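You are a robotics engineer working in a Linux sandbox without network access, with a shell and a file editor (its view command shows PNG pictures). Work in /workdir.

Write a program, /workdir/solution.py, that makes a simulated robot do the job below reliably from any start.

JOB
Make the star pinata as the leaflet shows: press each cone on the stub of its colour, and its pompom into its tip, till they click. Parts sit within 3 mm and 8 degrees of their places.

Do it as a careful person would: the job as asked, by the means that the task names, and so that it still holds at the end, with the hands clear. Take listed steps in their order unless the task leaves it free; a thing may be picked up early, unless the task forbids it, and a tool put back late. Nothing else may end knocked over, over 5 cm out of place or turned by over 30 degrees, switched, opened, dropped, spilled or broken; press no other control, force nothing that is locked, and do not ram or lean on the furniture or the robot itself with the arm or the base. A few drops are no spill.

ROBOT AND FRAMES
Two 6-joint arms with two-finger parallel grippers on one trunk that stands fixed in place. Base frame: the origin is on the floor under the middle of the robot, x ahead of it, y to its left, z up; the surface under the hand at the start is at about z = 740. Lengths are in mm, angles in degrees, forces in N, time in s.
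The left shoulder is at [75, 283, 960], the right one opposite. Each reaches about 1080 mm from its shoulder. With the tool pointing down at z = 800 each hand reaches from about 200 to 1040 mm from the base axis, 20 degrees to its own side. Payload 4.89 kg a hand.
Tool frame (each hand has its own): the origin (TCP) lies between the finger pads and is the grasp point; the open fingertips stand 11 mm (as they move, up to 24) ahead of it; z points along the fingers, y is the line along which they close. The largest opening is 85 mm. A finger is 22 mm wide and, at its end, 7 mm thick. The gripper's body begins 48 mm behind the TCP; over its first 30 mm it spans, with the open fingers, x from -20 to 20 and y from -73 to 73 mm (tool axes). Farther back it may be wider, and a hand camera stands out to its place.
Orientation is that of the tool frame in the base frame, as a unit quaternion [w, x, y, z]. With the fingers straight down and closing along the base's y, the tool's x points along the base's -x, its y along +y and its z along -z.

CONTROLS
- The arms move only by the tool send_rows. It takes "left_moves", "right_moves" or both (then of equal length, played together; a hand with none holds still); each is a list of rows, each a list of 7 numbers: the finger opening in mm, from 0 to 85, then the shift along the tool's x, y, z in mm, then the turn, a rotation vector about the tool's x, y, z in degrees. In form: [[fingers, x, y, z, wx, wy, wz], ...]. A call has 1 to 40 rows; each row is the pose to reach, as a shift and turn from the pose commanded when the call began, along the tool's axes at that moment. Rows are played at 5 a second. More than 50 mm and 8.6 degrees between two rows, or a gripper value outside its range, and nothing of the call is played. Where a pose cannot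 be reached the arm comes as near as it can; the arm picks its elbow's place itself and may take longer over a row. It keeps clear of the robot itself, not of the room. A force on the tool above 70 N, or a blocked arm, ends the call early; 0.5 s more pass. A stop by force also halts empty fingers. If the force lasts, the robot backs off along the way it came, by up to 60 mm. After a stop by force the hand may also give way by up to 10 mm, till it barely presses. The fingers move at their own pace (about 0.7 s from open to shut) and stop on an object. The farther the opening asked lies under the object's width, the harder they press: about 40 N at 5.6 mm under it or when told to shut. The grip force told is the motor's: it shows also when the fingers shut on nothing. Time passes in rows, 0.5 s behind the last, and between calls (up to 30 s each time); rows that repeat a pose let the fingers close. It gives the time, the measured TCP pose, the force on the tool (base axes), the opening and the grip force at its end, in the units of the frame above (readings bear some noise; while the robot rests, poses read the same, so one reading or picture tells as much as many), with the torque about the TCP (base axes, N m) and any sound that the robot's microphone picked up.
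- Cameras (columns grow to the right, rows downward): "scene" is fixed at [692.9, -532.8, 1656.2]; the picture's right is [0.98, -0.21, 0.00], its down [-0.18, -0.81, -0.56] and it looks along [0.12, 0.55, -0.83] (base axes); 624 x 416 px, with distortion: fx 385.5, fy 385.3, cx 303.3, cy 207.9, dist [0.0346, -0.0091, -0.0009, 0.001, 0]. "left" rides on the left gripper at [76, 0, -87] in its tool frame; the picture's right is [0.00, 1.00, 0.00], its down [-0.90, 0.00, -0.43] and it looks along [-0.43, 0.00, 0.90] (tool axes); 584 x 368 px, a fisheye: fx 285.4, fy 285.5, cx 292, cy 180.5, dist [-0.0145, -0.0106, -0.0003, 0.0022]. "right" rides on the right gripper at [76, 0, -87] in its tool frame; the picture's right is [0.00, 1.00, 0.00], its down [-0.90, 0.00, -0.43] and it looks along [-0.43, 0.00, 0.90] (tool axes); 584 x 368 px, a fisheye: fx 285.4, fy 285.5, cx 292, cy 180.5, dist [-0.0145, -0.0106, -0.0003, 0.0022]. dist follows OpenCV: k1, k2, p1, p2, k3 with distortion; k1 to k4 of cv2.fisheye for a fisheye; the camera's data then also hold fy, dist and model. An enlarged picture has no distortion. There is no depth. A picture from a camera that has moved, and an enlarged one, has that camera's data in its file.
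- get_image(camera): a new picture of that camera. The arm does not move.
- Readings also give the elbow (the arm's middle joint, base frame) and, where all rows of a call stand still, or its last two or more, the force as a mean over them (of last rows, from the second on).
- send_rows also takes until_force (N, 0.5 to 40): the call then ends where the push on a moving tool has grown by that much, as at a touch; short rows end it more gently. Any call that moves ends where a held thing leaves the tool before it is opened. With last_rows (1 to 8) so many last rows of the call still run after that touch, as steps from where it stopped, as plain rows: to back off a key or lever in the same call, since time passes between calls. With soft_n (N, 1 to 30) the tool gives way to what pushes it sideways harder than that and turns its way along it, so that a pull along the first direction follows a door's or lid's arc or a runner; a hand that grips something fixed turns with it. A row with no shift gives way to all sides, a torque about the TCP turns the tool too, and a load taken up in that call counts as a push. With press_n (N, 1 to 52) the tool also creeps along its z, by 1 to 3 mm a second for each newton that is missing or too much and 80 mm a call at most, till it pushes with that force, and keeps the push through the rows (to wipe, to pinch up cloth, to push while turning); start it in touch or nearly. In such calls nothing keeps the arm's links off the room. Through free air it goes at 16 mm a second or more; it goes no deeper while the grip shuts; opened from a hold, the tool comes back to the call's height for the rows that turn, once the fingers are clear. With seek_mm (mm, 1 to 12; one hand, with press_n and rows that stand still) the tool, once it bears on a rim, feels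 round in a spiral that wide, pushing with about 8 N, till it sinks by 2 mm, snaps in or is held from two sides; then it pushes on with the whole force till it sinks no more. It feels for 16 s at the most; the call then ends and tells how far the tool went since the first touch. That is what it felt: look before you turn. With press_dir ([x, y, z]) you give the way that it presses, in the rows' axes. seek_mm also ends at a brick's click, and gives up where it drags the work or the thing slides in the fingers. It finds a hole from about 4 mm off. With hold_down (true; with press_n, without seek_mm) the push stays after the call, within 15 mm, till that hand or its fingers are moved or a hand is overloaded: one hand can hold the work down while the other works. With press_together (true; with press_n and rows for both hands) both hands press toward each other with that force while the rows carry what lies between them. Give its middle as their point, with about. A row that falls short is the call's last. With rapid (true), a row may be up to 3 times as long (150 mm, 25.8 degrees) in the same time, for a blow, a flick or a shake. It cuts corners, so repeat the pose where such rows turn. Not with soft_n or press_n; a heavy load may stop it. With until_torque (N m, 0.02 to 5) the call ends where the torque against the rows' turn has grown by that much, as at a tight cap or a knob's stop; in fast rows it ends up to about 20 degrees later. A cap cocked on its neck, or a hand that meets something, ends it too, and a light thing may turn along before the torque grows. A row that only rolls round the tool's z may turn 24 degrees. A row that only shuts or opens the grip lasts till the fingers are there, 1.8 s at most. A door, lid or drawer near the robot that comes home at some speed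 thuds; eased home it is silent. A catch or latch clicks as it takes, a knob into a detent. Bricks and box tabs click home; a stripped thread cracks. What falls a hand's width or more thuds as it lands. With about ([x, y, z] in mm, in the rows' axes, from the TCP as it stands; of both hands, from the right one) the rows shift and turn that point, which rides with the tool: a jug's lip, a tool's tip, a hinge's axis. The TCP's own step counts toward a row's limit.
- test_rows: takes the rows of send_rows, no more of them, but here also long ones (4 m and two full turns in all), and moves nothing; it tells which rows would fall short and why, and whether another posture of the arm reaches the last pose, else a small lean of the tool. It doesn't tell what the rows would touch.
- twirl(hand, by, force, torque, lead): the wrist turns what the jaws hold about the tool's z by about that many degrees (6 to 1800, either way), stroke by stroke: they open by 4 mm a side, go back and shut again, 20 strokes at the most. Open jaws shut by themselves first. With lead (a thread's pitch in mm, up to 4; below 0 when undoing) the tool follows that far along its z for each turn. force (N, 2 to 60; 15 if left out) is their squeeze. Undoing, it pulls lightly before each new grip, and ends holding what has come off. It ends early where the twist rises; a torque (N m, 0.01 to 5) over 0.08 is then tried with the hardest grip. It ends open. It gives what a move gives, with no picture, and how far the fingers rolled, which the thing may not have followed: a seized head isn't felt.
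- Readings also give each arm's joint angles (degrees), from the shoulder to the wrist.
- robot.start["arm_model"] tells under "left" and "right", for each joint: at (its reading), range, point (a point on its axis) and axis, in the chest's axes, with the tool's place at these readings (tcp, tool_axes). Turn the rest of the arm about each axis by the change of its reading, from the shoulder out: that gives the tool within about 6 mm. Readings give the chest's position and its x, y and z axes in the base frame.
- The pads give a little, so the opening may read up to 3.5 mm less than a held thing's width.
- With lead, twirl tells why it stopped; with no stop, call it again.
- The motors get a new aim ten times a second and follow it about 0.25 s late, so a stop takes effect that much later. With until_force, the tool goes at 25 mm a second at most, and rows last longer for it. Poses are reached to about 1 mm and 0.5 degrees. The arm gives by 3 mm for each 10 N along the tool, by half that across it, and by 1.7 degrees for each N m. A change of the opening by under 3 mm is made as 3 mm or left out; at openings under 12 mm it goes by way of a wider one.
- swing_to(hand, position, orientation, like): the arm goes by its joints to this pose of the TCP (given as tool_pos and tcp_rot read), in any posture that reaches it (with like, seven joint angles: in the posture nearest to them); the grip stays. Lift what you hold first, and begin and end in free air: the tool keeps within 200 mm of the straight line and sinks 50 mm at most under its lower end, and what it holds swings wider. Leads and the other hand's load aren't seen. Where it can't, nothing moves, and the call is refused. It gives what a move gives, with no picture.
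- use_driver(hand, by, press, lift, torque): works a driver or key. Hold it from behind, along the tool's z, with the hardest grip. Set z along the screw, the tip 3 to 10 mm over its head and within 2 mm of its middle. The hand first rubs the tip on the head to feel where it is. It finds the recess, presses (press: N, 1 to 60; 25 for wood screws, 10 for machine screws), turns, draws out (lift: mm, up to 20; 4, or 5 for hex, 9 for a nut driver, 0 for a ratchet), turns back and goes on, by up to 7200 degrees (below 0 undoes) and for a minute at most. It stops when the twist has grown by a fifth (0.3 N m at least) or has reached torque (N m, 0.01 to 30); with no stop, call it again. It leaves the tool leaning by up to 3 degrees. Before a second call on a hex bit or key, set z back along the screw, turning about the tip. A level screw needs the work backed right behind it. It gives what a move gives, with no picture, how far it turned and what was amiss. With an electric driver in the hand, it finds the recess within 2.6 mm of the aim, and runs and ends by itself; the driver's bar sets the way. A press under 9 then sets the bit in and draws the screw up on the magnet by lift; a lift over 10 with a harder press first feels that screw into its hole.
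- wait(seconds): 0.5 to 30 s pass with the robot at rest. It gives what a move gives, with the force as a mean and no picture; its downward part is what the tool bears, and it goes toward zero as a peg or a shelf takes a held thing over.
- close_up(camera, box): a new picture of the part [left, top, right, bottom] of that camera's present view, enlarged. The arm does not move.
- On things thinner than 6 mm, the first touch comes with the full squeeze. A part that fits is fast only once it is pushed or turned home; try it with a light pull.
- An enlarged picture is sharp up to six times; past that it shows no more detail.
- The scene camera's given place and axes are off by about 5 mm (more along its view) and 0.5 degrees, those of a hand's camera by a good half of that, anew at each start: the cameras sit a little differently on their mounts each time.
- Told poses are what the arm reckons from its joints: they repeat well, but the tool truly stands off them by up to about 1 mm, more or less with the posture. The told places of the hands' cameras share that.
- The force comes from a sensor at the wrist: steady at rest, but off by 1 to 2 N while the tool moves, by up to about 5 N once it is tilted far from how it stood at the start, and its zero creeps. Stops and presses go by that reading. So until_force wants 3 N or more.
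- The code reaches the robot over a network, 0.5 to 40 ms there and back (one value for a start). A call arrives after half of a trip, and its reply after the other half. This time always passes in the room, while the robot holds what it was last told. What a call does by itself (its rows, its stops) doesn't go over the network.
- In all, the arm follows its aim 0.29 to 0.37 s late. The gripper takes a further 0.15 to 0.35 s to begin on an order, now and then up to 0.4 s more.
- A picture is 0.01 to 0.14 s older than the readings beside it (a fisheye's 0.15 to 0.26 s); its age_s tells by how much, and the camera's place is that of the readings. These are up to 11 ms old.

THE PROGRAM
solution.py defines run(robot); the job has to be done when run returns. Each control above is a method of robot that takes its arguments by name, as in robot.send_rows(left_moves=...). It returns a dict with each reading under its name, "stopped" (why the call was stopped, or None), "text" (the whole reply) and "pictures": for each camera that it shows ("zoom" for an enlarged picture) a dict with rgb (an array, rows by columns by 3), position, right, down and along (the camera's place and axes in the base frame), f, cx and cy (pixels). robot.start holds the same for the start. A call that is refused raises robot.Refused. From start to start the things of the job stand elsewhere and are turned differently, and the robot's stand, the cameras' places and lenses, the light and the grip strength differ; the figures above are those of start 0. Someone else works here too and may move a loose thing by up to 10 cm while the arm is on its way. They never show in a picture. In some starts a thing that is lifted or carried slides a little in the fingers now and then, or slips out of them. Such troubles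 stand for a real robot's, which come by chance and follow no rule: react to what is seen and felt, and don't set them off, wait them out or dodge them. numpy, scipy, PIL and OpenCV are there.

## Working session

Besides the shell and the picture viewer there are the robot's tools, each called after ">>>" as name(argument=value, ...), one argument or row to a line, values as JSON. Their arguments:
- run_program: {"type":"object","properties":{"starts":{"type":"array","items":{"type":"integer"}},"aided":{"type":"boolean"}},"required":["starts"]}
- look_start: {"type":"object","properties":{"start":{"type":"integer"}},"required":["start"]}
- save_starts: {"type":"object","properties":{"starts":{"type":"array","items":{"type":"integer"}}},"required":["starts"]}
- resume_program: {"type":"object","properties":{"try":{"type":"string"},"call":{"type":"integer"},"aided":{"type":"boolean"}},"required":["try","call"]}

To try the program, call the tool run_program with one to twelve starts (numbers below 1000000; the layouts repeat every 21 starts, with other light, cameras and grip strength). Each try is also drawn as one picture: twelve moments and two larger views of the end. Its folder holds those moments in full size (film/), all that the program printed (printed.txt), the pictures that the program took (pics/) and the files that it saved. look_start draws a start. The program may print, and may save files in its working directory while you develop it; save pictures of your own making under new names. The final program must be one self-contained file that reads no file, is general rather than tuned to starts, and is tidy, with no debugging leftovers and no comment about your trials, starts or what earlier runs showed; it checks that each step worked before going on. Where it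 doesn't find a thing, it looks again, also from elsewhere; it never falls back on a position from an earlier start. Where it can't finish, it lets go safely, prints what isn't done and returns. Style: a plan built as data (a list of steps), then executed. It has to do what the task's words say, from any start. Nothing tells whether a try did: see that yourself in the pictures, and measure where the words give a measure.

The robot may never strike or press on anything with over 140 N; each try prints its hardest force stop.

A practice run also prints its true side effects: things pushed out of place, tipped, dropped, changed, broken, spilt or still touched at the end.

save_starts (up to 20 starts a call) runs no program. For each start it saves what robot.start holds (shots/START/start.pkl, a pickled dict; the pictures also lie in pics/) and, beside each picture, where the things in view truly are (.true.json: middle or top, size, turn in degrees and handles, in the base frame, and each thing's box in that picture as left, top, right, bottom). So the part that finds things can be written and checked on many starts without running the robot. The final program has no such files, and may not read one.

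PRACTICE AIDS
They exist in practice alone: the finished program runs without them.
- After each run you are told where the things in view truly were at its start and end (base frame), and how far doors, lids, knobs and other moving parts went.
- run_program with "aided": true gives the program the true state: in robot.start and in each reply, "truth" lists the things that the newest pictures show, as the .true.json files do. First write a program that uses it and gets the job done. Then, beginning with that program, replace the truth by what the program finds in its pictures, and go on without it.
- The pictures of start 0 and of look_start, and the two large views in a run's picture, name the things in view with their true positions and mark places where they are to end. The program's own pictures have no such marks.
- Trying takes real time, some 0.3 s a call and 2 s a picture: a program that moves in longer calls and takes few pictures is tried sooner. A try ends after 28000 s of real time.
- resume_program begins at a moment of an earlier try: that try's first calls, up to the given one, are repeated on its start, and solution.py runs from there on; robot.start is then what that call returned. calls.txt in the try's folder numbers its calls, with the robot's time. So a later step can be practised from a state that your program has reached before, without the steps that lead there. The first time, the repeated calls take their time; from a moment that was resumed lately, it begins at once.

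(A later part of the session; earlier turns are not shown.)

View /workdir/work/m_scene_0.png

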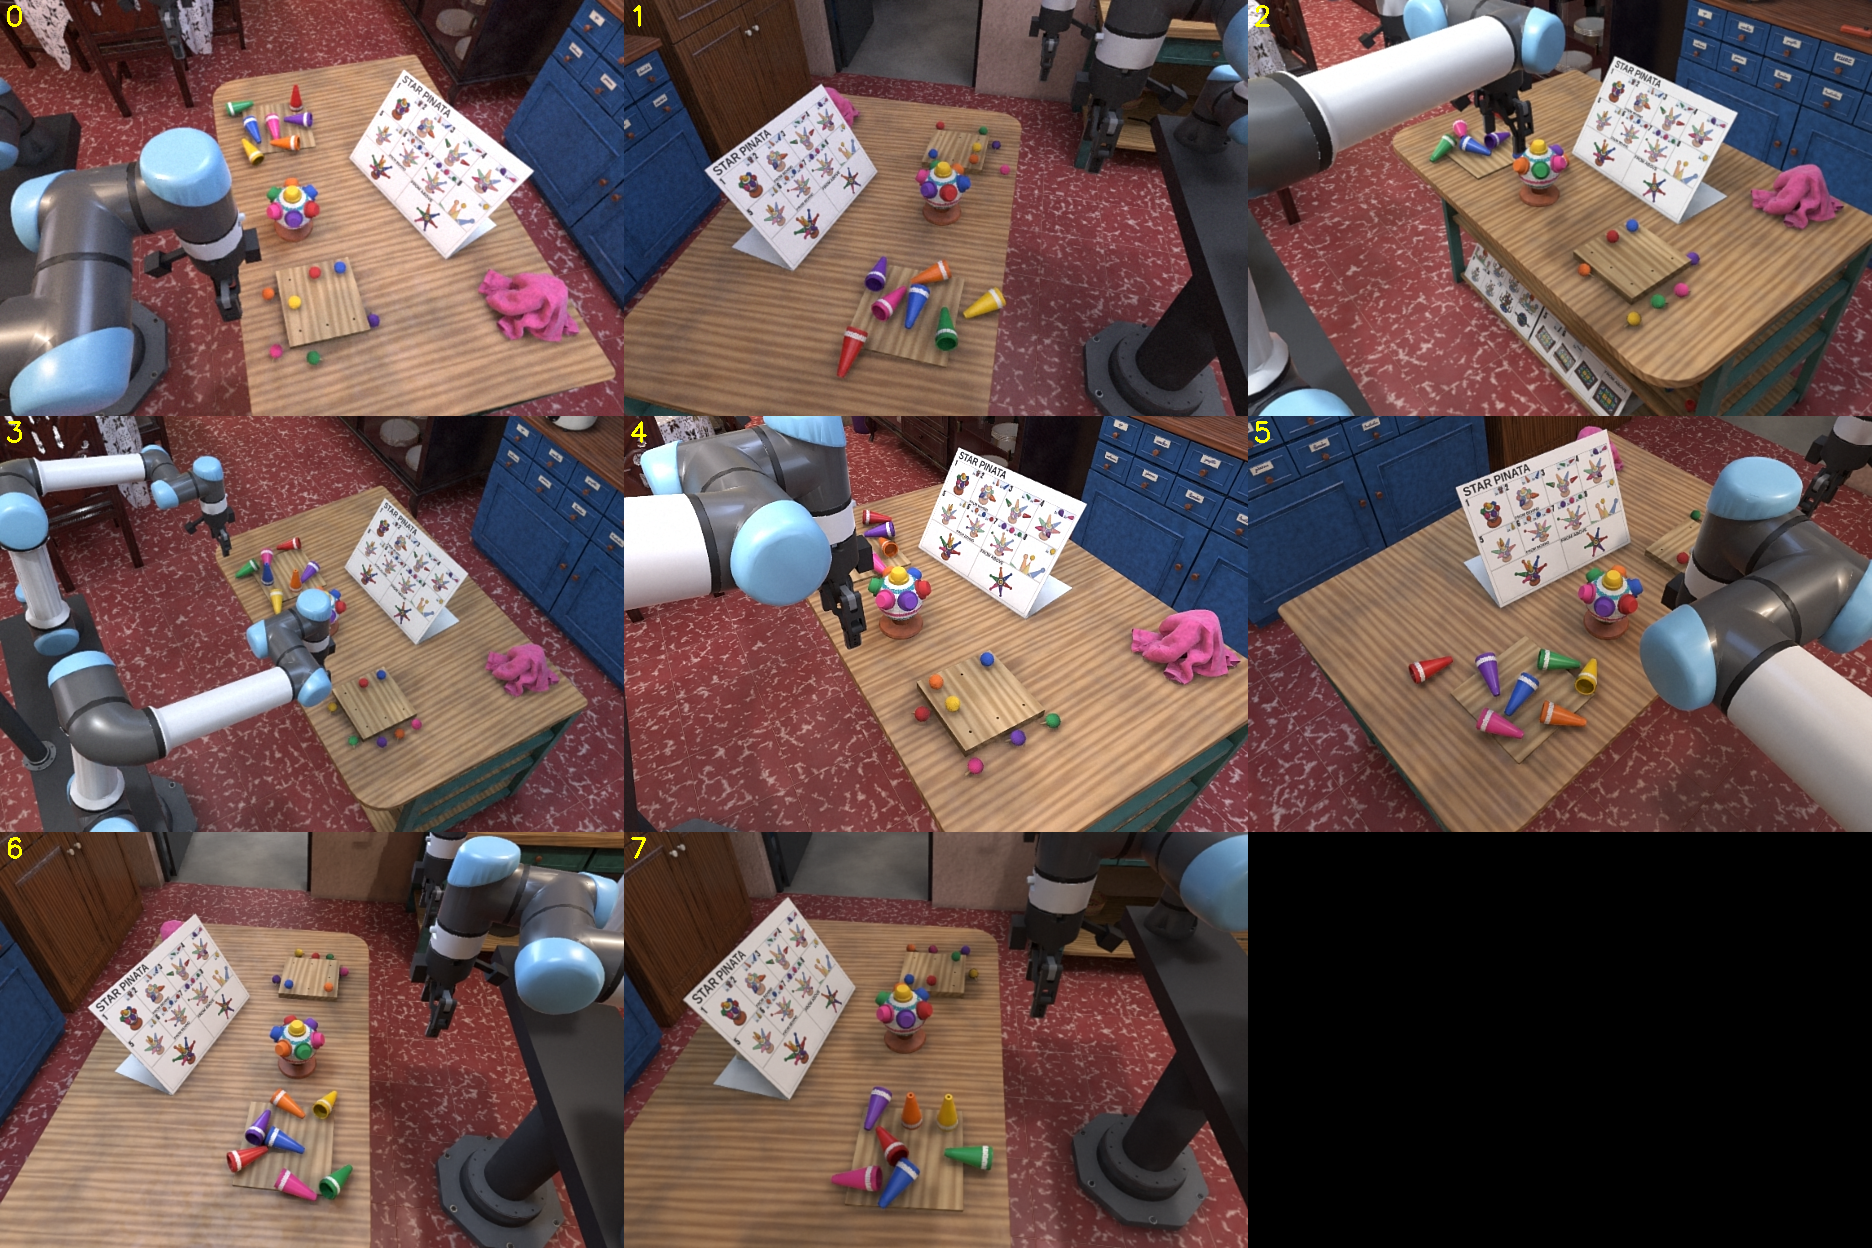

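View /workdir/work/m_scene_1.png

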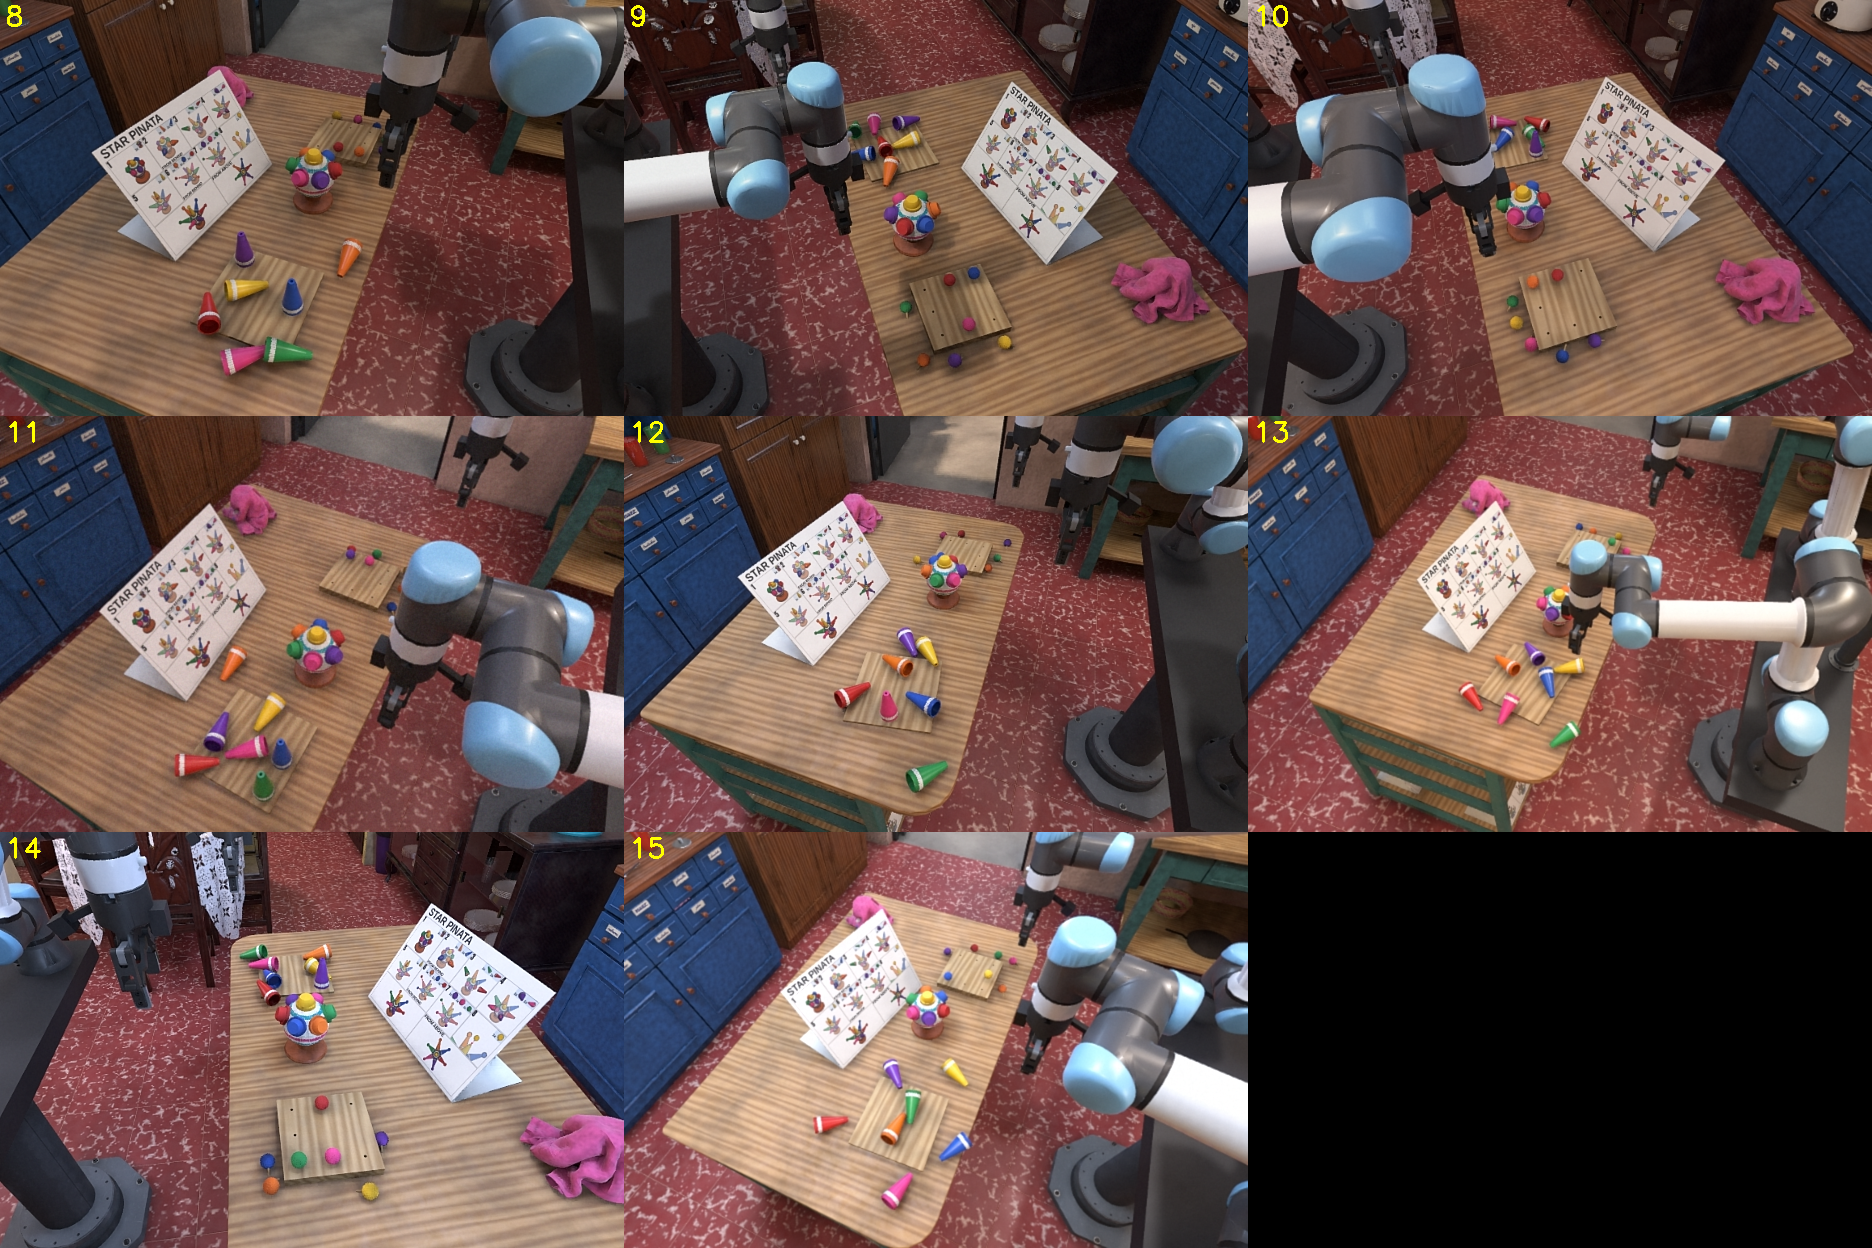

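```bash
cd /workdir; cat > work/sum.py <<'E'
import pickle,json,numpy as np
for s in range(20):
    st=pickle.load(open(f'shots/{s}/start.pkl','rb'))
    T={}
    for c in ['scene','left','right']:
        for t in json.load(open(f'shots/{s}/pics/000_{c}.true.json'))['things']: T[t['name']]=t
    p=T['papered pinata pot']
    print(s,'pot',p['centre'],p['yaw'],[ (n,T[n]['centre'],T[n]['yaw']) for n in T if 'board' in n], [n for n in T if 'board' not in n and 'cone' not in n and 'pompom' not in n and 'pot' not in n])
    print('   C',' '.join('%s(%d,%d,%d|%d)'%(n[:2],*T[n]['centre'],T[n]['tilt']) for n in T if n.endswith('cone')))
    print('   P',' '.join('%s(%d,%d,%d|%d)'%(n[:2],*T[n]['centre'],T[n]['tilt']) for n in T if n.endswith('pompom')))
E
python3 work/sum.py
```

```text
0 pot [779.0, 22.0, 812.0] -39.0 [('pompom board', [800.0, -210.0, 751.0], -90.0)] []
   C ye(700,303,767|83) re(880,481,795|0) bl(721,384,765|101) or(809,313,765|101) gr(692,510,765|86) pi(787,380,765|101) pu(870,407,765|101)
   P ye(735,-210,768|0) re(800,-145,768|0) bl(865,-145,768|0) or(683,-166,749|66) gr(758,-338,750|66) pi(670,-310,750|66) pu(911,-279,749|66)
1 pot [791.0, 21.0, 812.0] 119.0 [('pompom board', [800.0, -260.0, 751.0], -90.0)] []
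   C ye(640,310,756|101) re(885,482,762|109) bl(784,354,765|101) or(770,262,765|101) gr(709,382,765|101) pi(836,347,765|101) pu(890,277,765|101)
   P ye(735,-260,768|0) re(889,-400,750|66) bl(865,-195,768|0) or(735,-195,768|0) gr(735,-400,750|66) pi(638,-199,749|66) pu(677,-314,750|66)
2 pot [795.0, 81.0, 812.0] 57.0 [('cone board', [809.0, 355.0, 744.0], -88.0)] []
   C ye(833,194,756|100) re(956,498,756|100) bl(772,353,765|101) or(894,150,756|101) gr(687,412,763|111) pi(785,462,767|83) pu(857,360,765|101)
   P ye(669,-391,750|66) re(800,-195,768|0) bl(865,-195,768|0) or(692,-226,749|66) gr(754,-393,750|66) pi(818,-401,749|66) pu(909,-342,750|66)
3 pot [859.0, 84.0, 812.0] -40.0 [('pompom board', [850.0, -260.0, 751.0], -90.0)] []
   C ye(754,229,763|111) re(917,472,762|109) bl(774,350,795|0) or(850,274,795|0) gr(722,426,763|110) pi(806,427,765|101) pu(913,304,765|101)
   P ye(725,-219,750|66) re(850,-195,768|0) bl(915,-195,768|0) or(858,-388,750|66) gr(727,-347,750|66) pi(924,-376,749|66) pu(803,-378,749|66)
4 pot [769.0, 32.0, 812.0] -35.0 [('cone board', [800.0, 350.0, 744.0], -90.0)] []
   C ye(650,283,756|100) re(924,501,756|100) bl(772,365,765|101) or(876,338,765|101) gr(642,364,758|97) pi(811,254,765|101) pu(889,412,765|101)
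   P ye(735,-260,768|0) re(675,-232,750|66) bl(865,-195,768|0) or(735,-195,768|0) gr(892,-375,750|66) pi(702,-385,749|66) pu(807,-373,750|66)
5 pot [811.0, -17.0, 812.0] 175.0 [('pompom board', [800.0, -360.0, 751.0], -90.0)] []
   C ye(731,129,762|109) re(984,365,756|100) bl(792,278,765|101) or(694,244,765|101) gr(795,157,765|101) pi(765,349,765|101) pu(872,290,765|101)
   P ye(678,-303,750|66) re(800,-295,768|0) bl(677,-372,750|66) or(735,-295,768|0) gr(886,-490,750|66) pi(726,-523,750|66) pu(798,-492,750|66)
6 pot [804.0, -2.0, 812.0] -66.0 [] []
   C ye(710,130,763|111) re(883,295,765|101) bl(801,255,765|101) or(806,153,765|101) gr(673,325,762|109) pi(764,357,765|101) pu(868,214,765|101)
   P ye(849,-497,750|66) re(798,-480,750|66) bl(865,-295,768|0) or(735,-295,768|0) gr(735,-474,755|111) pi(683,-411,750|66) pu(913,-334,749|66)
7 pot [851.0, 112.0, 812.0] 164.0 [('pompom board', [800.0, -160.0, 751.0], -90.0)] []
   C ye(726,367,795|0) re(842,436,765|101) bl(813,524,765|101) or(802,370,795|0) gr(681,448,763|87) pi(891,518,765|101) pu(883,360,765|101)
   P ye(676,-166,750|66) re(800,-95,768|0) bl(865,-95,768|0) or(878,-290,750|66) gr(735,-225,768|0) pi(810,-282,750|66) pu(712,-298,749|66)
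8 pot [802.0, 116.0, 812.0] -170.0 [('pompom board', [800.0, -160.0, 751.0], -90.0)] []
   C ye(830,451,765|101) re(880,530,765|101) bl(724,450,795|0) or(652,290,756|101) gr(689,555,765|101) pi(760,590,763|90) pu(876,374,795|0)
   P ye(865,-295,750|66) re(800,-95,768|0) bl(721,-270,749|66) or(735,-95,768|0) gr(682,-217,750|66) pi(795,-288,749|66) pu(676,-152,750|66)
9 pot [761.0, -122.0, 812.0] -130.0 [('pompom board', [800.0, -360.0, 751.0], -90.0)] []
   C ye(849,248,765|101) re(782,259,765|101) bl(700,237,764|104) or(765,130,764|104) gr(720,373,762|109) pi(779,358,764|86) pu(890,348,765|101)
   P ye(872,-485,750|66) re(800,-295,768|0) bl(865,-295,768|0) or(672,-467,750|66) gr(678,-327,749|66) pi(800,-425,768|0) pu(748,-486,750|66)
10 pot [766.0, -54.0, 812.0] -9.0 [('pompom board', [800.0, -310.0, 751.0], -90.0)] []
   C ye(708,164,761|92) re(916,362,763|87) bl(776,299,765|101) or(709,398,765|101) gr(890,281,765|101) pi(804,392,765|101) pu(876,224,795|0)
   P ye(668,-320,749|66) re(800,-245,768|0) bl(755,-426,755|111) or(735,-245,768|0) gr(672,-274,749|66) pi(694,-378,750|66) pu(840,-420,750|66)
11 pot [821.0, 149.0, 812.0] -132.0 [('pompom board', [850.0, -210.0, 751.0], -90.0)] []
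   C ye(856,326,765|101) re(927,499,765|100) bl(774,400,795|0) or(1014,248,756|100) gr(774,476,795|0) pi(851,425,765|101) pu(932,411,765|101)
   P ye(732,-306,750|66) re(930,-328,749|66) bl(720,-142,750|66) or(716,-236,750|66) gr(854,-347,749|66) pi(850,-275,768|0) pu(915,-275,768|0)
12 pot [801.0, 31.0, 812.0] -100.0 [('pompom board', [800.0, -210.0, 751.0], -90.0)] []
   C ye(765,287,762|89) re(905,472,765|101) bl(734,443,765|101) or(840,351,765|101) gr(660,603,756|100) pi(800,493,795|0) pu(830,271,761|94)
   P ye(946,-129,750|66) re(843,-341,750|66) bl(865,-145,768|0) or(695,-156,750|66) gr(667,-230,749|66) pi(909,-308,749|66) pu(654,-335,750|66)
13 pot [787.0, 143.0, 812.0] 146.0 [('cone board', [799.0, 398.0, 744.0], -98.0)] []
   C ye(689,310,765|101) re(922,513,756|101) bl(727,386,765|101) or(879,366,765|101) gr(623,533,756|100) pi(810,516,764|111) pu(818,295,765|101)
   P ye(730,-332,750|66) re(800,-145,768|0) bl(884,-326,749|66) or(832,-324,750|66) gr(735,-275,768|0) pi(670,-271,749|66) pu(687,-179,751|75)
14 pot [793.0, 11.0, 812.0] 177.0 [('cone board', [800.0, 350.0, 744.0], -90.0)] []
   C ye(878,327,765|101) re(708,242,767|83) bl(723,317,765|101) or(884,428,765|101) gr(675,461,763|110) pi(706,388,765|101) pu(876,274,795|0)
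   P ye(853,-388,750|66) re(800,-195,768|0) bl(677,-312,749|66) or(684,-353,749|66) gr(735,-325,768|0) pi(800,-325,768|0) pu(908,-290,749|66)
15 pot [854.0, -37.0, 812.0] 178.0 [('pompom board', [800.0, -310.0, 751.0], -90.0)] []
   C ye(700,102,756|100) re(967,382,756|100) bl(624,316,756|101) or(793,325,765|101) gr(777,256,765|101) pi(715,464,756|100) pu(866,183,763|88)
   P ye(735,-310,768|0) re(836,-448,750|66) bl(865,-245,768|0) or(669,-280,750|66) gr(734,-448,749|66) pi(671,-432,750|66) pu(916,-385,749|66)
16 pot [782.0, 101.0, 812.0] -2.0 [('cone board', [800.0, 350.0, 744.0], -90.0)] []
   C ye(747,217,762|109) re(985,418,756|100) bl(724,350,795|0) or(725,293,765|101) gr(789,322,765|101) pi(715,431,765|101) pu(876,274,795|0)
   P ye(735,-260,768|0) re(683,-283,755|111) bl(668,-230,750|66) or(915,-257,749|66) gr(704,-364,749|66) pi(766,-390,749|66) pu(840,-393,750|66)
17 pot [898.0, 178.0, 812.0] -47.0 [('cone board', [850.0, 450.0, 744.0], -90.0)] []
   C ye(760,327,763|110) re(926,526,795|0) bl(896,431,765|101) or(863,274,756|101) gr(760,437,765|101) pi(844,546,765|101) pu(847,424,765|101)
   P ye(785,-160,768|0) re(758,-285,750|66) bl(961,-162,749|66) or(785,-95,768|0) gr(902,-282,750|66) pi(732,-169,749|66) pu(738,-232,755|111)
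18 pot [853.0, 83.0, 812.0] -131.0 [('pompom board', [800.0, -210.0, 751.0], -90.0)] []
   C ye(709,366,765|101) re(778,239,756|101) bl(888,525,761|108) or(797,362,765|101) gr(876,447,765|101) pi(715,275,763|89) pu(808,488,769|93)
   P ye(687,-156,755|111) re(800,-145,768|0) bl(917,-229,749|66) or(684,-300,750|66) gr(753,-326,755|111) pi(800,-333,750|66) pu(865,-275,768|0)
19 pot [856.0, 57.0, 812.0] 0.0 [('cone board', [853.0, 313.0, 744.0], -94.0)] []
   C ye(701,195,756|100) re(729,310,763|111) bl(808,302,765|101) or(893,201,766|84) gr(783,394,795|0) pi(902,509,756|100) pu(925,297,765|101)
   P ye(966,-363,749|66) re(715,-250,750|66) bl(915,-245,768|0) or(785,-245,768|0) gr(750,-425,750|66) pi(902,-424,749|66) pu(814,-425,753|86)
```

```bash
cd /workdir; cat > work/base.py <<'E'
import numpy as np, cv2, pickle
from scipy.spatial.transform import Rotation as Rot
def q2R(q): return Rot.from_quat([q[1],q[2],q[3],q[0]]).as_matrix()
def R2q(R):
    q=Rot.from_matrix(R).as_quat(); return [float(q[3]),float(q[0]),float(q[1]),float(q[2])]
def unit(v): v=np.asarray(v,float); return v/np.linalg.norm(v)
def frame(z,x):
    z=unit(z); x=np.asarray(x,float); x=unit(x-z*(x@z)); return np.column_stack([x,np.cross(z,x),z])
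class H:
    def __init__(s,robot,name):
        s.r=robot; s.n=name; st=robot.start
        s.p=np.array(st[name+'_tool_pos'],float); s.R=q2R(st[name+'_tcp_rot']); s.g=85.
    def move(s,p,R=None,g=None,step=40,astep=8,**kw):
        p=np.asarray(p,float); R=s.R if R is None else R; g=s.g if g is None else g
        d=s.R.T@(p-s.p); w=Rot.from_matrix(s.R.T@R).as_rotvec(degrees=True)
        n=max(1,int(np.ceil(max(np.linalg.norm(d)/step,np.linalg.norm(w)/astep))))
        rows=[[g,*(d*k/n),*(w*k/n)] for k in range(1,n+1)]
        rows=[[float(x) for x in r] for r in rows]
        o=s.r.send_rows(**{s.n+'_moves':rows},**kw)
        s.p=p; s.R=R; s.g=g
        if o['stopped']:
            s.p=np.array(o[s.n+'_tool_pos']); s.R=q2R(o[s.n+'_tcp_rot'])
        return o
E
cat work/base.py > solution.py; cat >> solution.py <<'E'
def run(robot):
    st=robot.start
    print(st['text'])
    print(st['truth'])
    L=H(robot,'left'); Rr=H(robot,'right')
    o=robot.close_up(camera='scene',box=[340,60,540,270]); print(o['text']); print({k:v for k,v in o['pictures']['zoom'].items() if k!='rgb'},o['pictures']['zoom']['rgb'].shape)
    o=robot.close_up(camera='scene',box=[250,165,340,250])
    o=robot.close_up(camera='scene',box=[220,75,330,170])
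    o=robot.close_up(camera='scene',box=[255,250,385,370])
    # look at the leaflet
    o=Rr.move([750,-60,1080],frame([0.45,0,-0.9],[-1,0,0])); print(o['text'], o.keys(), list(o['pictures']))
    o=robot.get_image(camera='right');print(o['text'])
    o=Rr.move([860,-20,1030],frame([0.35,0,-0.9],[-1,0,0])); print(o['text'])
    o=robot.get_image(camera='right')
    for b in ([100,20,290,160],[290,20,480,160],[100,130,290,270],[290,130,480,270]):
        o=robot.close_up(camera='right',box=b); print({k:v for k,v in o['pictures']['zoom'].items() if k!='rgb'},o['pictures']['zoom']['rgb'].shape)
    o=Rr.move([760,22,1000],frame([0,0,-1],[-1,0,0])); print(o['text'])
    o=robot.get_image(camera='right')
    o=robot.close_up(camera='right',box=[200,70,384,250])
    o=Rr.move([720,-250,900],frame([0,0,-1],[-1,0,0])); print(o['text'])
    o=robot.get_image(camera='right')
    o=robot.close_up(camera='right',box=[150,0,434,200])
    o=L.move([780,400,950],frame([0,0,-1],[-1,0,0])); print(o['text'])
    o=robot.get_image(camera='left')
    o=robot.close_up(camera='left',box=[150,30,434,260])
E
```

```text
(no output)
```

>>> run_program(
  starts=[0],
  aided=true,
)

```text
start 0: the program ran to its end; ended at 10 s after 21 calls; force stops 0; side effects: none; picture: runs/003_start0/film.png
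truly, at the start (base frame, mm): papered pinata pot middle [779.0, 22.0, 812.0], turned -39.0 degrees; yellow cone middle [700.0, 303.0, 767.0], turned -158.0 degrees; red cone middle [880.0, 481.0, 795.0], turned -92.0 degrees; blue cone middle [721.0, 384.0, 765.0], turned 13.0 degrees; orange cone middle [809.0, 313.0, 765.0], turned -113.0 degrees; green cone middle [692.0, 510.0, 765.0], turned 97.0 degrees; pink cone middle [787.0, 380.0, 765.0], turned 2.0 degrees; purple cone middle [870.0, 407.0, 765.0], turned -115.0 degrees; yellow pompom middle [735.0, -210.0, 768.0], turned -90.0 degrees; red pompom middle [800.0, -145.0, 768.0], turned -90.0 degrees; blue pompom middle [865.0, -145.0, 768.0], turned -90.0 degrees; orange pompom middle [683.0, -166.0, 749.0], turned 69.0 degrees; green pompom middle [758.0, -338.0, 750.0], turned -19.0 degrees; pink pompom middle [670.0, -310.0, 750.0], turned -125.0 degrees; purple pompom middle [911.0, -279.0, 749.0], turned 60.0 degrees; pompom board middle [800.0, -210.0, 751.0], turned -90.0 degrees
truly, at the end (base frame, mm): papered pinata pot middle [779.0, 22.0, 812.0], turned -39.0 degrees; yellow cone middle [700.0, 303.0, 767.0], turned -158.0 degrees; red cone middle [880.0, 481.0, 795.0], turned -92.0 degrees; blue cone middle [721.0, 384.0, 765.0], turned 13.0 degrees; orange cone middle [809.0, 313.0, 765.0], turned -113.0 degrees; green cone middle [692.0, 510.0, 765.0], turned 97.0 degrees; pink cone middle [787.0, 380.0, 765.0], turned 2.0 degrees; purple cone middle [870.0, 407.0, 765.0], turned -115.0 degrees; yellow pompom middle [735.0, -210.0, 768.0], turned -90.0 degrees; red pompom middle [800.0, -145.0, 768.0], turned -90.0 degrees; blue pompom middle [865.0, -145.0, 768.0], turned -90.0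 degrees; orange pompom middle [683.0, -166.0, 749.0], turned 69.0 degrees; green pompom middle [758.0, -338.0, 750.0], turned -19.0 degrees; pink pompom middle [670.0, -310.0, 750.0], turned -125.0 degrees; purple pompom middle [911.0, -279.0, 749.0], turned 60.0 degrees; pompom board middle [800.0, -210.0, 751.0], turned -90.0 degrees
, 3)
{'position': array([ 757. ,  -20. , 1084.4]), 'right': array([-0.0019,  1.    ,  0.0013]), 'down': array([6.865e-01, 2.000e-04, 7.271e-01]), 'along': array([ 0.7271,  0.0023, -0.6865]), 'f': 705.4, 'cx': 5.1, 'cy': 229.5, 'age_s': 0.242} (584, 584, 3)
clock: 5.2
left_tool_pos: [575.9, 341.2, 1125.4]
left_tcp_rot: [0.0, 0.0, 1.0, 0.0]
left_force: [0.3, -0.2, 0.0]
left_moment: [0.01, 0.05, 0.0]
left_finger_gap: 85.2
left_gripper_force: 0.1
left_joint angles: [-6.2, 1.7, 0.0, 90.8, 92.5, 90.0, -6.2]
left_elbow: [73.1, 413.8, 1384.9]
right_tool_pos: [759.5, 22.1, 1000.5]
right_tcp_rot: [0.003, -0.001, 1.0, -0.001]
right_force: [0.5, -0.1, 1.3]
right_moment: [0.03, 0.11, 0.02]
right_finger_gap: 85.2
right_gripper_force: 0.2
right_joint angles: [23.0, 49.6, 0.0, 39.4, 89.2, 90.1, 22.9]
right_elbow: [355.0, -287.1, 1235.0]
right joints allow a turn about the tool's z of: [150.0, -190.0]
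chest position: [-0.0, -0.0, 960.1]
chest axes: [[1.0, 0.0, 0.0001], [0.0, 1.0, 0.0], [-0.0001, 0.0, 1.0]]
clock: 7.6
left_tool_pos: [576.1, 340.9, 1125.4]
left_tcp_rot: [0.0, 0.0, 1.0, 0.0]
left_force: [0.1, 0.1, -0.1]
left_moment: [-0.04, 0.02, 0.0]
left_finger_gap: 85.2
left_gripper_force: 0.0
left_joint angles: [-6.2, 1.7, 0.0, 90.8, 92.5, 90.0, -6.2]
left_elbow: [74.1, 413.9, 1384.8]
right_tool_pos: [719.9, -250.3, 900.2]
right_tcp_rot: [0.001, -0.001, 1.0, 0.0]
right_force: [0.4, 0.7, 0.4]
right_moment: [-0.09, 0.08, 0.01]
right_finger_gap: 85.2
right_gripper_force: 0.1
right_joint angles: [3.1, 31.2, 0.0, 86.3, 117.7, 90.0, 3.0]
right_elbow: [280.0, -401.0, 1322.9]
right joints allow a turn about the tool's z of: [170.0, -170.0]
chest position: [0.1, -0.0, 960.1]
chest axes: [[1.0, -0.0001, 0.0], [0.0001, 1.0, 0.0], [0.0, 0.0, 1.0]]
clock: 9.7
left_tool_pos: [780.0, 400.3, 950.2]
left_tcp_rot: [-0.002, 0.0, 1.0, 0.0]
left_force: [-0.7, 0.2, 0.2]
left_moment: [-0.04, -0.12, 0.0]
left_finger_gap: 85.2
left_gripper_force: 0.2
left_joint angles: [-9.2, 33.6, 0.0, 74.4, 107.8, 90.0, -9.2]
left_elbow: [294.1, 451.0, 1314.0]
right_tool_pos: [719.9, -250.3, 900.3]
right_tcp_rot: [0.001, -0.001, 1.0, 0.0]
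right_force: [0.4, 0.2, 0.4]
right_moment: [-0.03, 0.07, 0.02]
right_finger_gap: 85.2
right_gripper_force: 0.1
right_joint angles: [3.1, 31.2, 0.0, 86.3, 117.6, 90.0, 3.0]
right_elbow: [280.0, -401.0, 1322.9]
left joints allow a turn about the tool's z of: [160.0, -180.0]
chest position: [0.1, -0.0, 960.1]
chest axes: [[1.0, -0.0001, 0.0], [0.0001, 1.0, 0.0], [0.0, 0.0, 1.0]]
```

```bash
cd /workdir; ls -R runs/003_start0 | head -80; cat runs/003_start0/calls.txt; head -c 5000 runs/003_start0/printed.txt | tail -c 4200
```

```text
runs/003_start0:
calls.txt
film
film.png
pics
printed.txt
solution.py

runs/003_start0/film:
00_0s.png
01_0s.png
02_0s.png
03_5s.png
04_5s.png
05_5s.png
06_5s.png
07_5s.png
08_5s.png
09_10s.png
10_10s.png
11_10s.png

runs/003_start0/pics:
000_left.json
000_left.png
000_right.json
000_right.png
000_scene.json
000_scene.png
001_zoom.json
001_zoom.png
002_zoom.json
002_zoom.png
003_zoom.json
003_zoom.png
004_zoom.json
004_zoom.png
006_right.json
006_right.png
008_right.json
008_right.png
009_zoom.json
009_zoom.png
010_zoom.json
010_zoom.png
011_zoom.json
011_zoom.png
012_zoom.json
012_zoom.png
015_right.json
015_right.png
016_zoom.json
016_zoom.png
018_right.json
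018_right.png
019_zoom.json
019_zoom.png
021_left.json
021_left.png
022_zoom.json
022_zoom.png
1 0.0 s close_up
2 0.1 s close_up
3 0.1 s close_up
4 0.1 s close_up
5 2.1 s send_rows
6 2.2 s get_image
7 3.6 s send_rows
8 3.6 s get_image
9 3.6 s close_up
10 3.6 s close_up
11 3.7 s close_up
12 3.7 s close_up
13 5.2 s send_rows
14 5.2 s get_image
15 5.2 s close_up
16 7.6 s send_rows
17 7.6 s get_image
18 7.6 s close_up
19 9.7 s send_rows
20 9.7 s get_image
21 9.7 s close_up
, 885.0]}, {'name': 'yellow cone', 'centre': [700.0, 303.0, 767.0], 'size': [45.0, 44.0, 92.0], 'yaw': -158.0, 'tilt': 83, 'foot_top_z': [740.0, 794.0]}, {'name': 'red cone', 'centre': [880.0, 481.0, 795.0], 'size': [45.0, 44.0, 92.0], 'yaw': -92.0, 'tilt': 0, 'foot_top_z': [749.0, 841.0]}, {'name': 'blue cone', 'centre': [721.0, 384.0, 765.0], 'size': [45.0, 44.0, 92.0], 'yaw': 13.0, 'tilt': 101, 'foot_top_z': [735.0, 795.0]}, {'name': 'orange cone', 'centre': [809.0, 313.0, 765.0], 'size': [45.0, 44.0, 92.0], 'yaw': -113.0, 'tilt': 101, 'foot_top_z': [735.0, 796.0]}, {'name': 'green cone', 'centre': [692.0, 510.0, 765.0], 'size': [45.0, 44.0, 92.0], 'yaw': 97.0, 'tilt': 86, 'foot_top_z': [740.0, 790.0]}, {'name': 'pink cone', 'centre': [787.0, 380.0, 765.0], 'size': [45.0, 44.0, 92.0], 'yaw': 2.0, 'tilt': 101, 'foot_top_z': [735.0, 795.0]}, {'name': 'purple cone', 'centre': [870.0, 407.0, 765.0], 'size': [45.0, 44.0, 92.0], 'yaw': -115.0, 'tilt': 101, 'foot_top_z': [735.0, 795.0]}, {'name': 'yellow pompom', 'centre': [735.0, -210.0, 768.0], 'size': [27.0, 27.0, 41.0], 'yaw': -90.0, 'tilt': 0, 'foot_top_z': [748.0, 789.0]}, {'name': 'red pompom', 'centre': [800.0, -145.0, 768.0], 'size': [27.0, 27.0, 41.0], 'yaw': -90.0, 'tilt': 0, 'foot_top_z': [748.0, 789.0]}, {'name': 'blue pompom', 'centre': [865.0, -145.0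, 768.0], 'size': [27.0, 27.0, 41.0], 'yaw': -90.0, 'tilt': 0, 'foot_top_z': [748.0, 789.0]}, {'name': 'orange pompom', 'centre': [683.0, -166.0, 749.0], 'size': [27.0, 27.0, 41.0], 'yaw': 69.0, 'tilt': 66, 'foot_top_z': [724.0, 775.0]}, {'name': 'green pompom', 'centre': [758.0, -338.0, 750.0], 'size': [27.0, 27.0, 41.0], 'yaw': -19.0, 'tilt': 66, 'foot_top_z': [729.0, 770.0]}, {'name': 'pink pompom', 'centre': [670.0, -310.0, 750.0], 'size': [27.0, 27.0, 41.0], 'yaw': -125.0, 'tilt': 66, 'foot_top_z': [729.0, 770.0]}, {'name': 'purple pompom', 'centre': [911.0, -279.0, 749.0], 'size': [27.0, 27.0, 41.0], 'yaw': 60.0, 'tilt': 66, 'foot_top_z': [727.0, 772.0]}, {'name': 'pompom board', 'centre': [800.0, -210.0, 751.0], 'size': [190.0, 190.0, 22.0], 'yaw': -90.0, 'tilt': 0, 'foot_top_z': [740.0, 762.0]}]
1.98 times; it has an f, cx and cy of its own
{'position': array([ 692.9, -532.8, 1656.2]), 'right': array([ 0.977 , -0.2133,  0.    ]), 'down': array([-0.1767, -0.8091, -0.5605]), 'along': array([ 0.1196,  0.5476, -0.8282]), 'f': 763.0, 'cx': 44.8, 'cy': 290.9, 'age_s': 0.019} (414, 624, 3)
clock: 2.1
left_tool_pos: [575.9, 341.1, 1125.5]
left_tcp_rot: [0.0, 0.0, 1.0, 0.0]
left_force: [0.0, 0.0, -0.2]
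left_moment: [0.0, 0.0, 0.0]
left_finger_gap: 85.2
left_gripper_force: 0.0
left_joint angles: [-6.2, 1.7, 0.0, 90.8, 92.5, 90.0, -6.2]
left_elbow: [73.1, 413.8, 1384.9]
right_tool_pos: [749.6, -60.3, 1079.9]
right_tcp_rot: [0.228, -0.002, 0.974, 0.0]
right_force: [-0.1, 0.4, -0.5]
right_moment: [-0.02, -0.08, 0.05]
right_finger_gap: 85.2
right_gripper_force: 0.0
right_joint angles: [20.4, 27.6, 0.0, 74.5, 127.1, 98.9, 18.3]
right_elbow: [242.0, -345.2, 1337.0]
right joints allow a turn about the tool's z of: [150.0, -190.0]
chest position: [0.1, -0.0, 960.1]
chest axes: [[1.0, 0.0001, 0.0001], [-0.0001, 1.0, 0.0], [-0.0001, 0.0, 1.0]] dict_keys(['stopped', 'text', 'clock', 'left_tool_pos', 'left_tcp_rot', 'left_force', 'left_moment', 'left_finger_gap', 'left_gripper_force', 'left_joint angles', 'left_elbow', 'right_tool_pos', 'right_tcp_rot', 'right_force', 'right_moment', 'right_finger_gap', 'right_gripper_force', 'right_joint angles', 'right_elbow', "right joints allow a turn about the tool's z of", 'chest position', 'chest axes', 'truth', 'pictures']) []
taken
clock: 3.6
left_tool_pos: [575.9, 341.2, 1125.4]
left_tcp_rot: [0.0, 0.0, 1.0, 0.0]
left_force: [0.1, 0.0, 0.1]
left_moment: [0.0, 0.01, -0.01]
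left_finger_gap: 85.2
left_gripper_force: 0.1
left_joint angles: [-6.2, 1.7, 0.0, 90.8, 92.6, 90.0, -6.2]
left_elbow: [73.1, 413.8, 1384.9]
right_tool_pos: [859.7, -20.3, 1030.4]
right_tcp_rot: [0.184, 0.0, 0.983, 0.001]
right_force: [0.6, 0.2, 0.2]
right_moment: [-0.02, 0.05, 0.07]
right_finger_gap: 85.2
right_gripper_force: 0.0
right_joint angles: [19.8, 48.8, 0.0, 43.8, 112.8, 97.0, 18.6]
right_elbow: [358.9, -305.1,
```

View /workdir/runs/003_start0/pics/008_right.png

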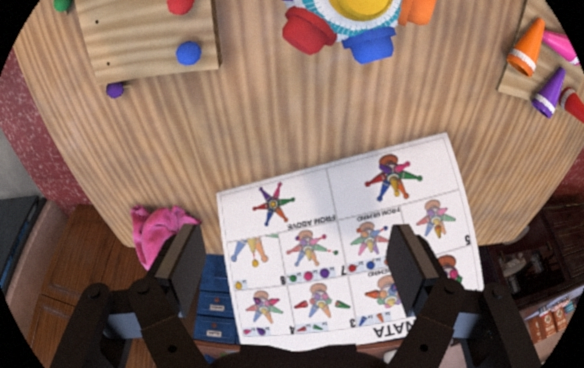

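```bash
cd /workdir; cat > work/tile.py <<'E'
import sys,cv2,numpy as np
# tile.py out cols height files...
out,cols,h=sys.argv[1],int(sys.argv[2]),int(sys.argv[3])
ims=[cv2.imread(f) for f in sys.argv[4:]]
ims=[cv2.resize(i,(int(i.shape[1]*h/i.shape[0]),h),interpolation=cv2.INTER_CUBIC if h>i.shape[0] else cv2.INTER_AREA) for i in ims]
for i,f in zip(ims,sys.argv[4:]): cv2.putText(i,f.split('/')[-1][:-4],(4,14),0,0.45,(0,255,255),1)
w=max(i.shape[1] for i in ims)
ims=[cv2.copyMakeBorder(i,0,0,0,w-i.shape[1],0) for i in ims]
while len(ims)%cols: ims.append(np.zeros_like(ims[0]))
cv2.imwrite(out,np.vstack([np.hstack(ims[i:i+cols]) for i in range(0,len(ims),cols)]))
E
cd runs/003_start0/pics; python3 ../../../work/tile.py /workdir/work/t.png 2 584 009_zoom.png 010_zoom.png 011_zoom.png 012_zoom.png;  python3 ../../../work/tile.py /workdir/work/t2.png 3 500 002_zoom.png 003_zoom.png 004_zoom.png 016_zoom.png 019_zoom.png 022_zoom.png
```

```text
(no output)
```

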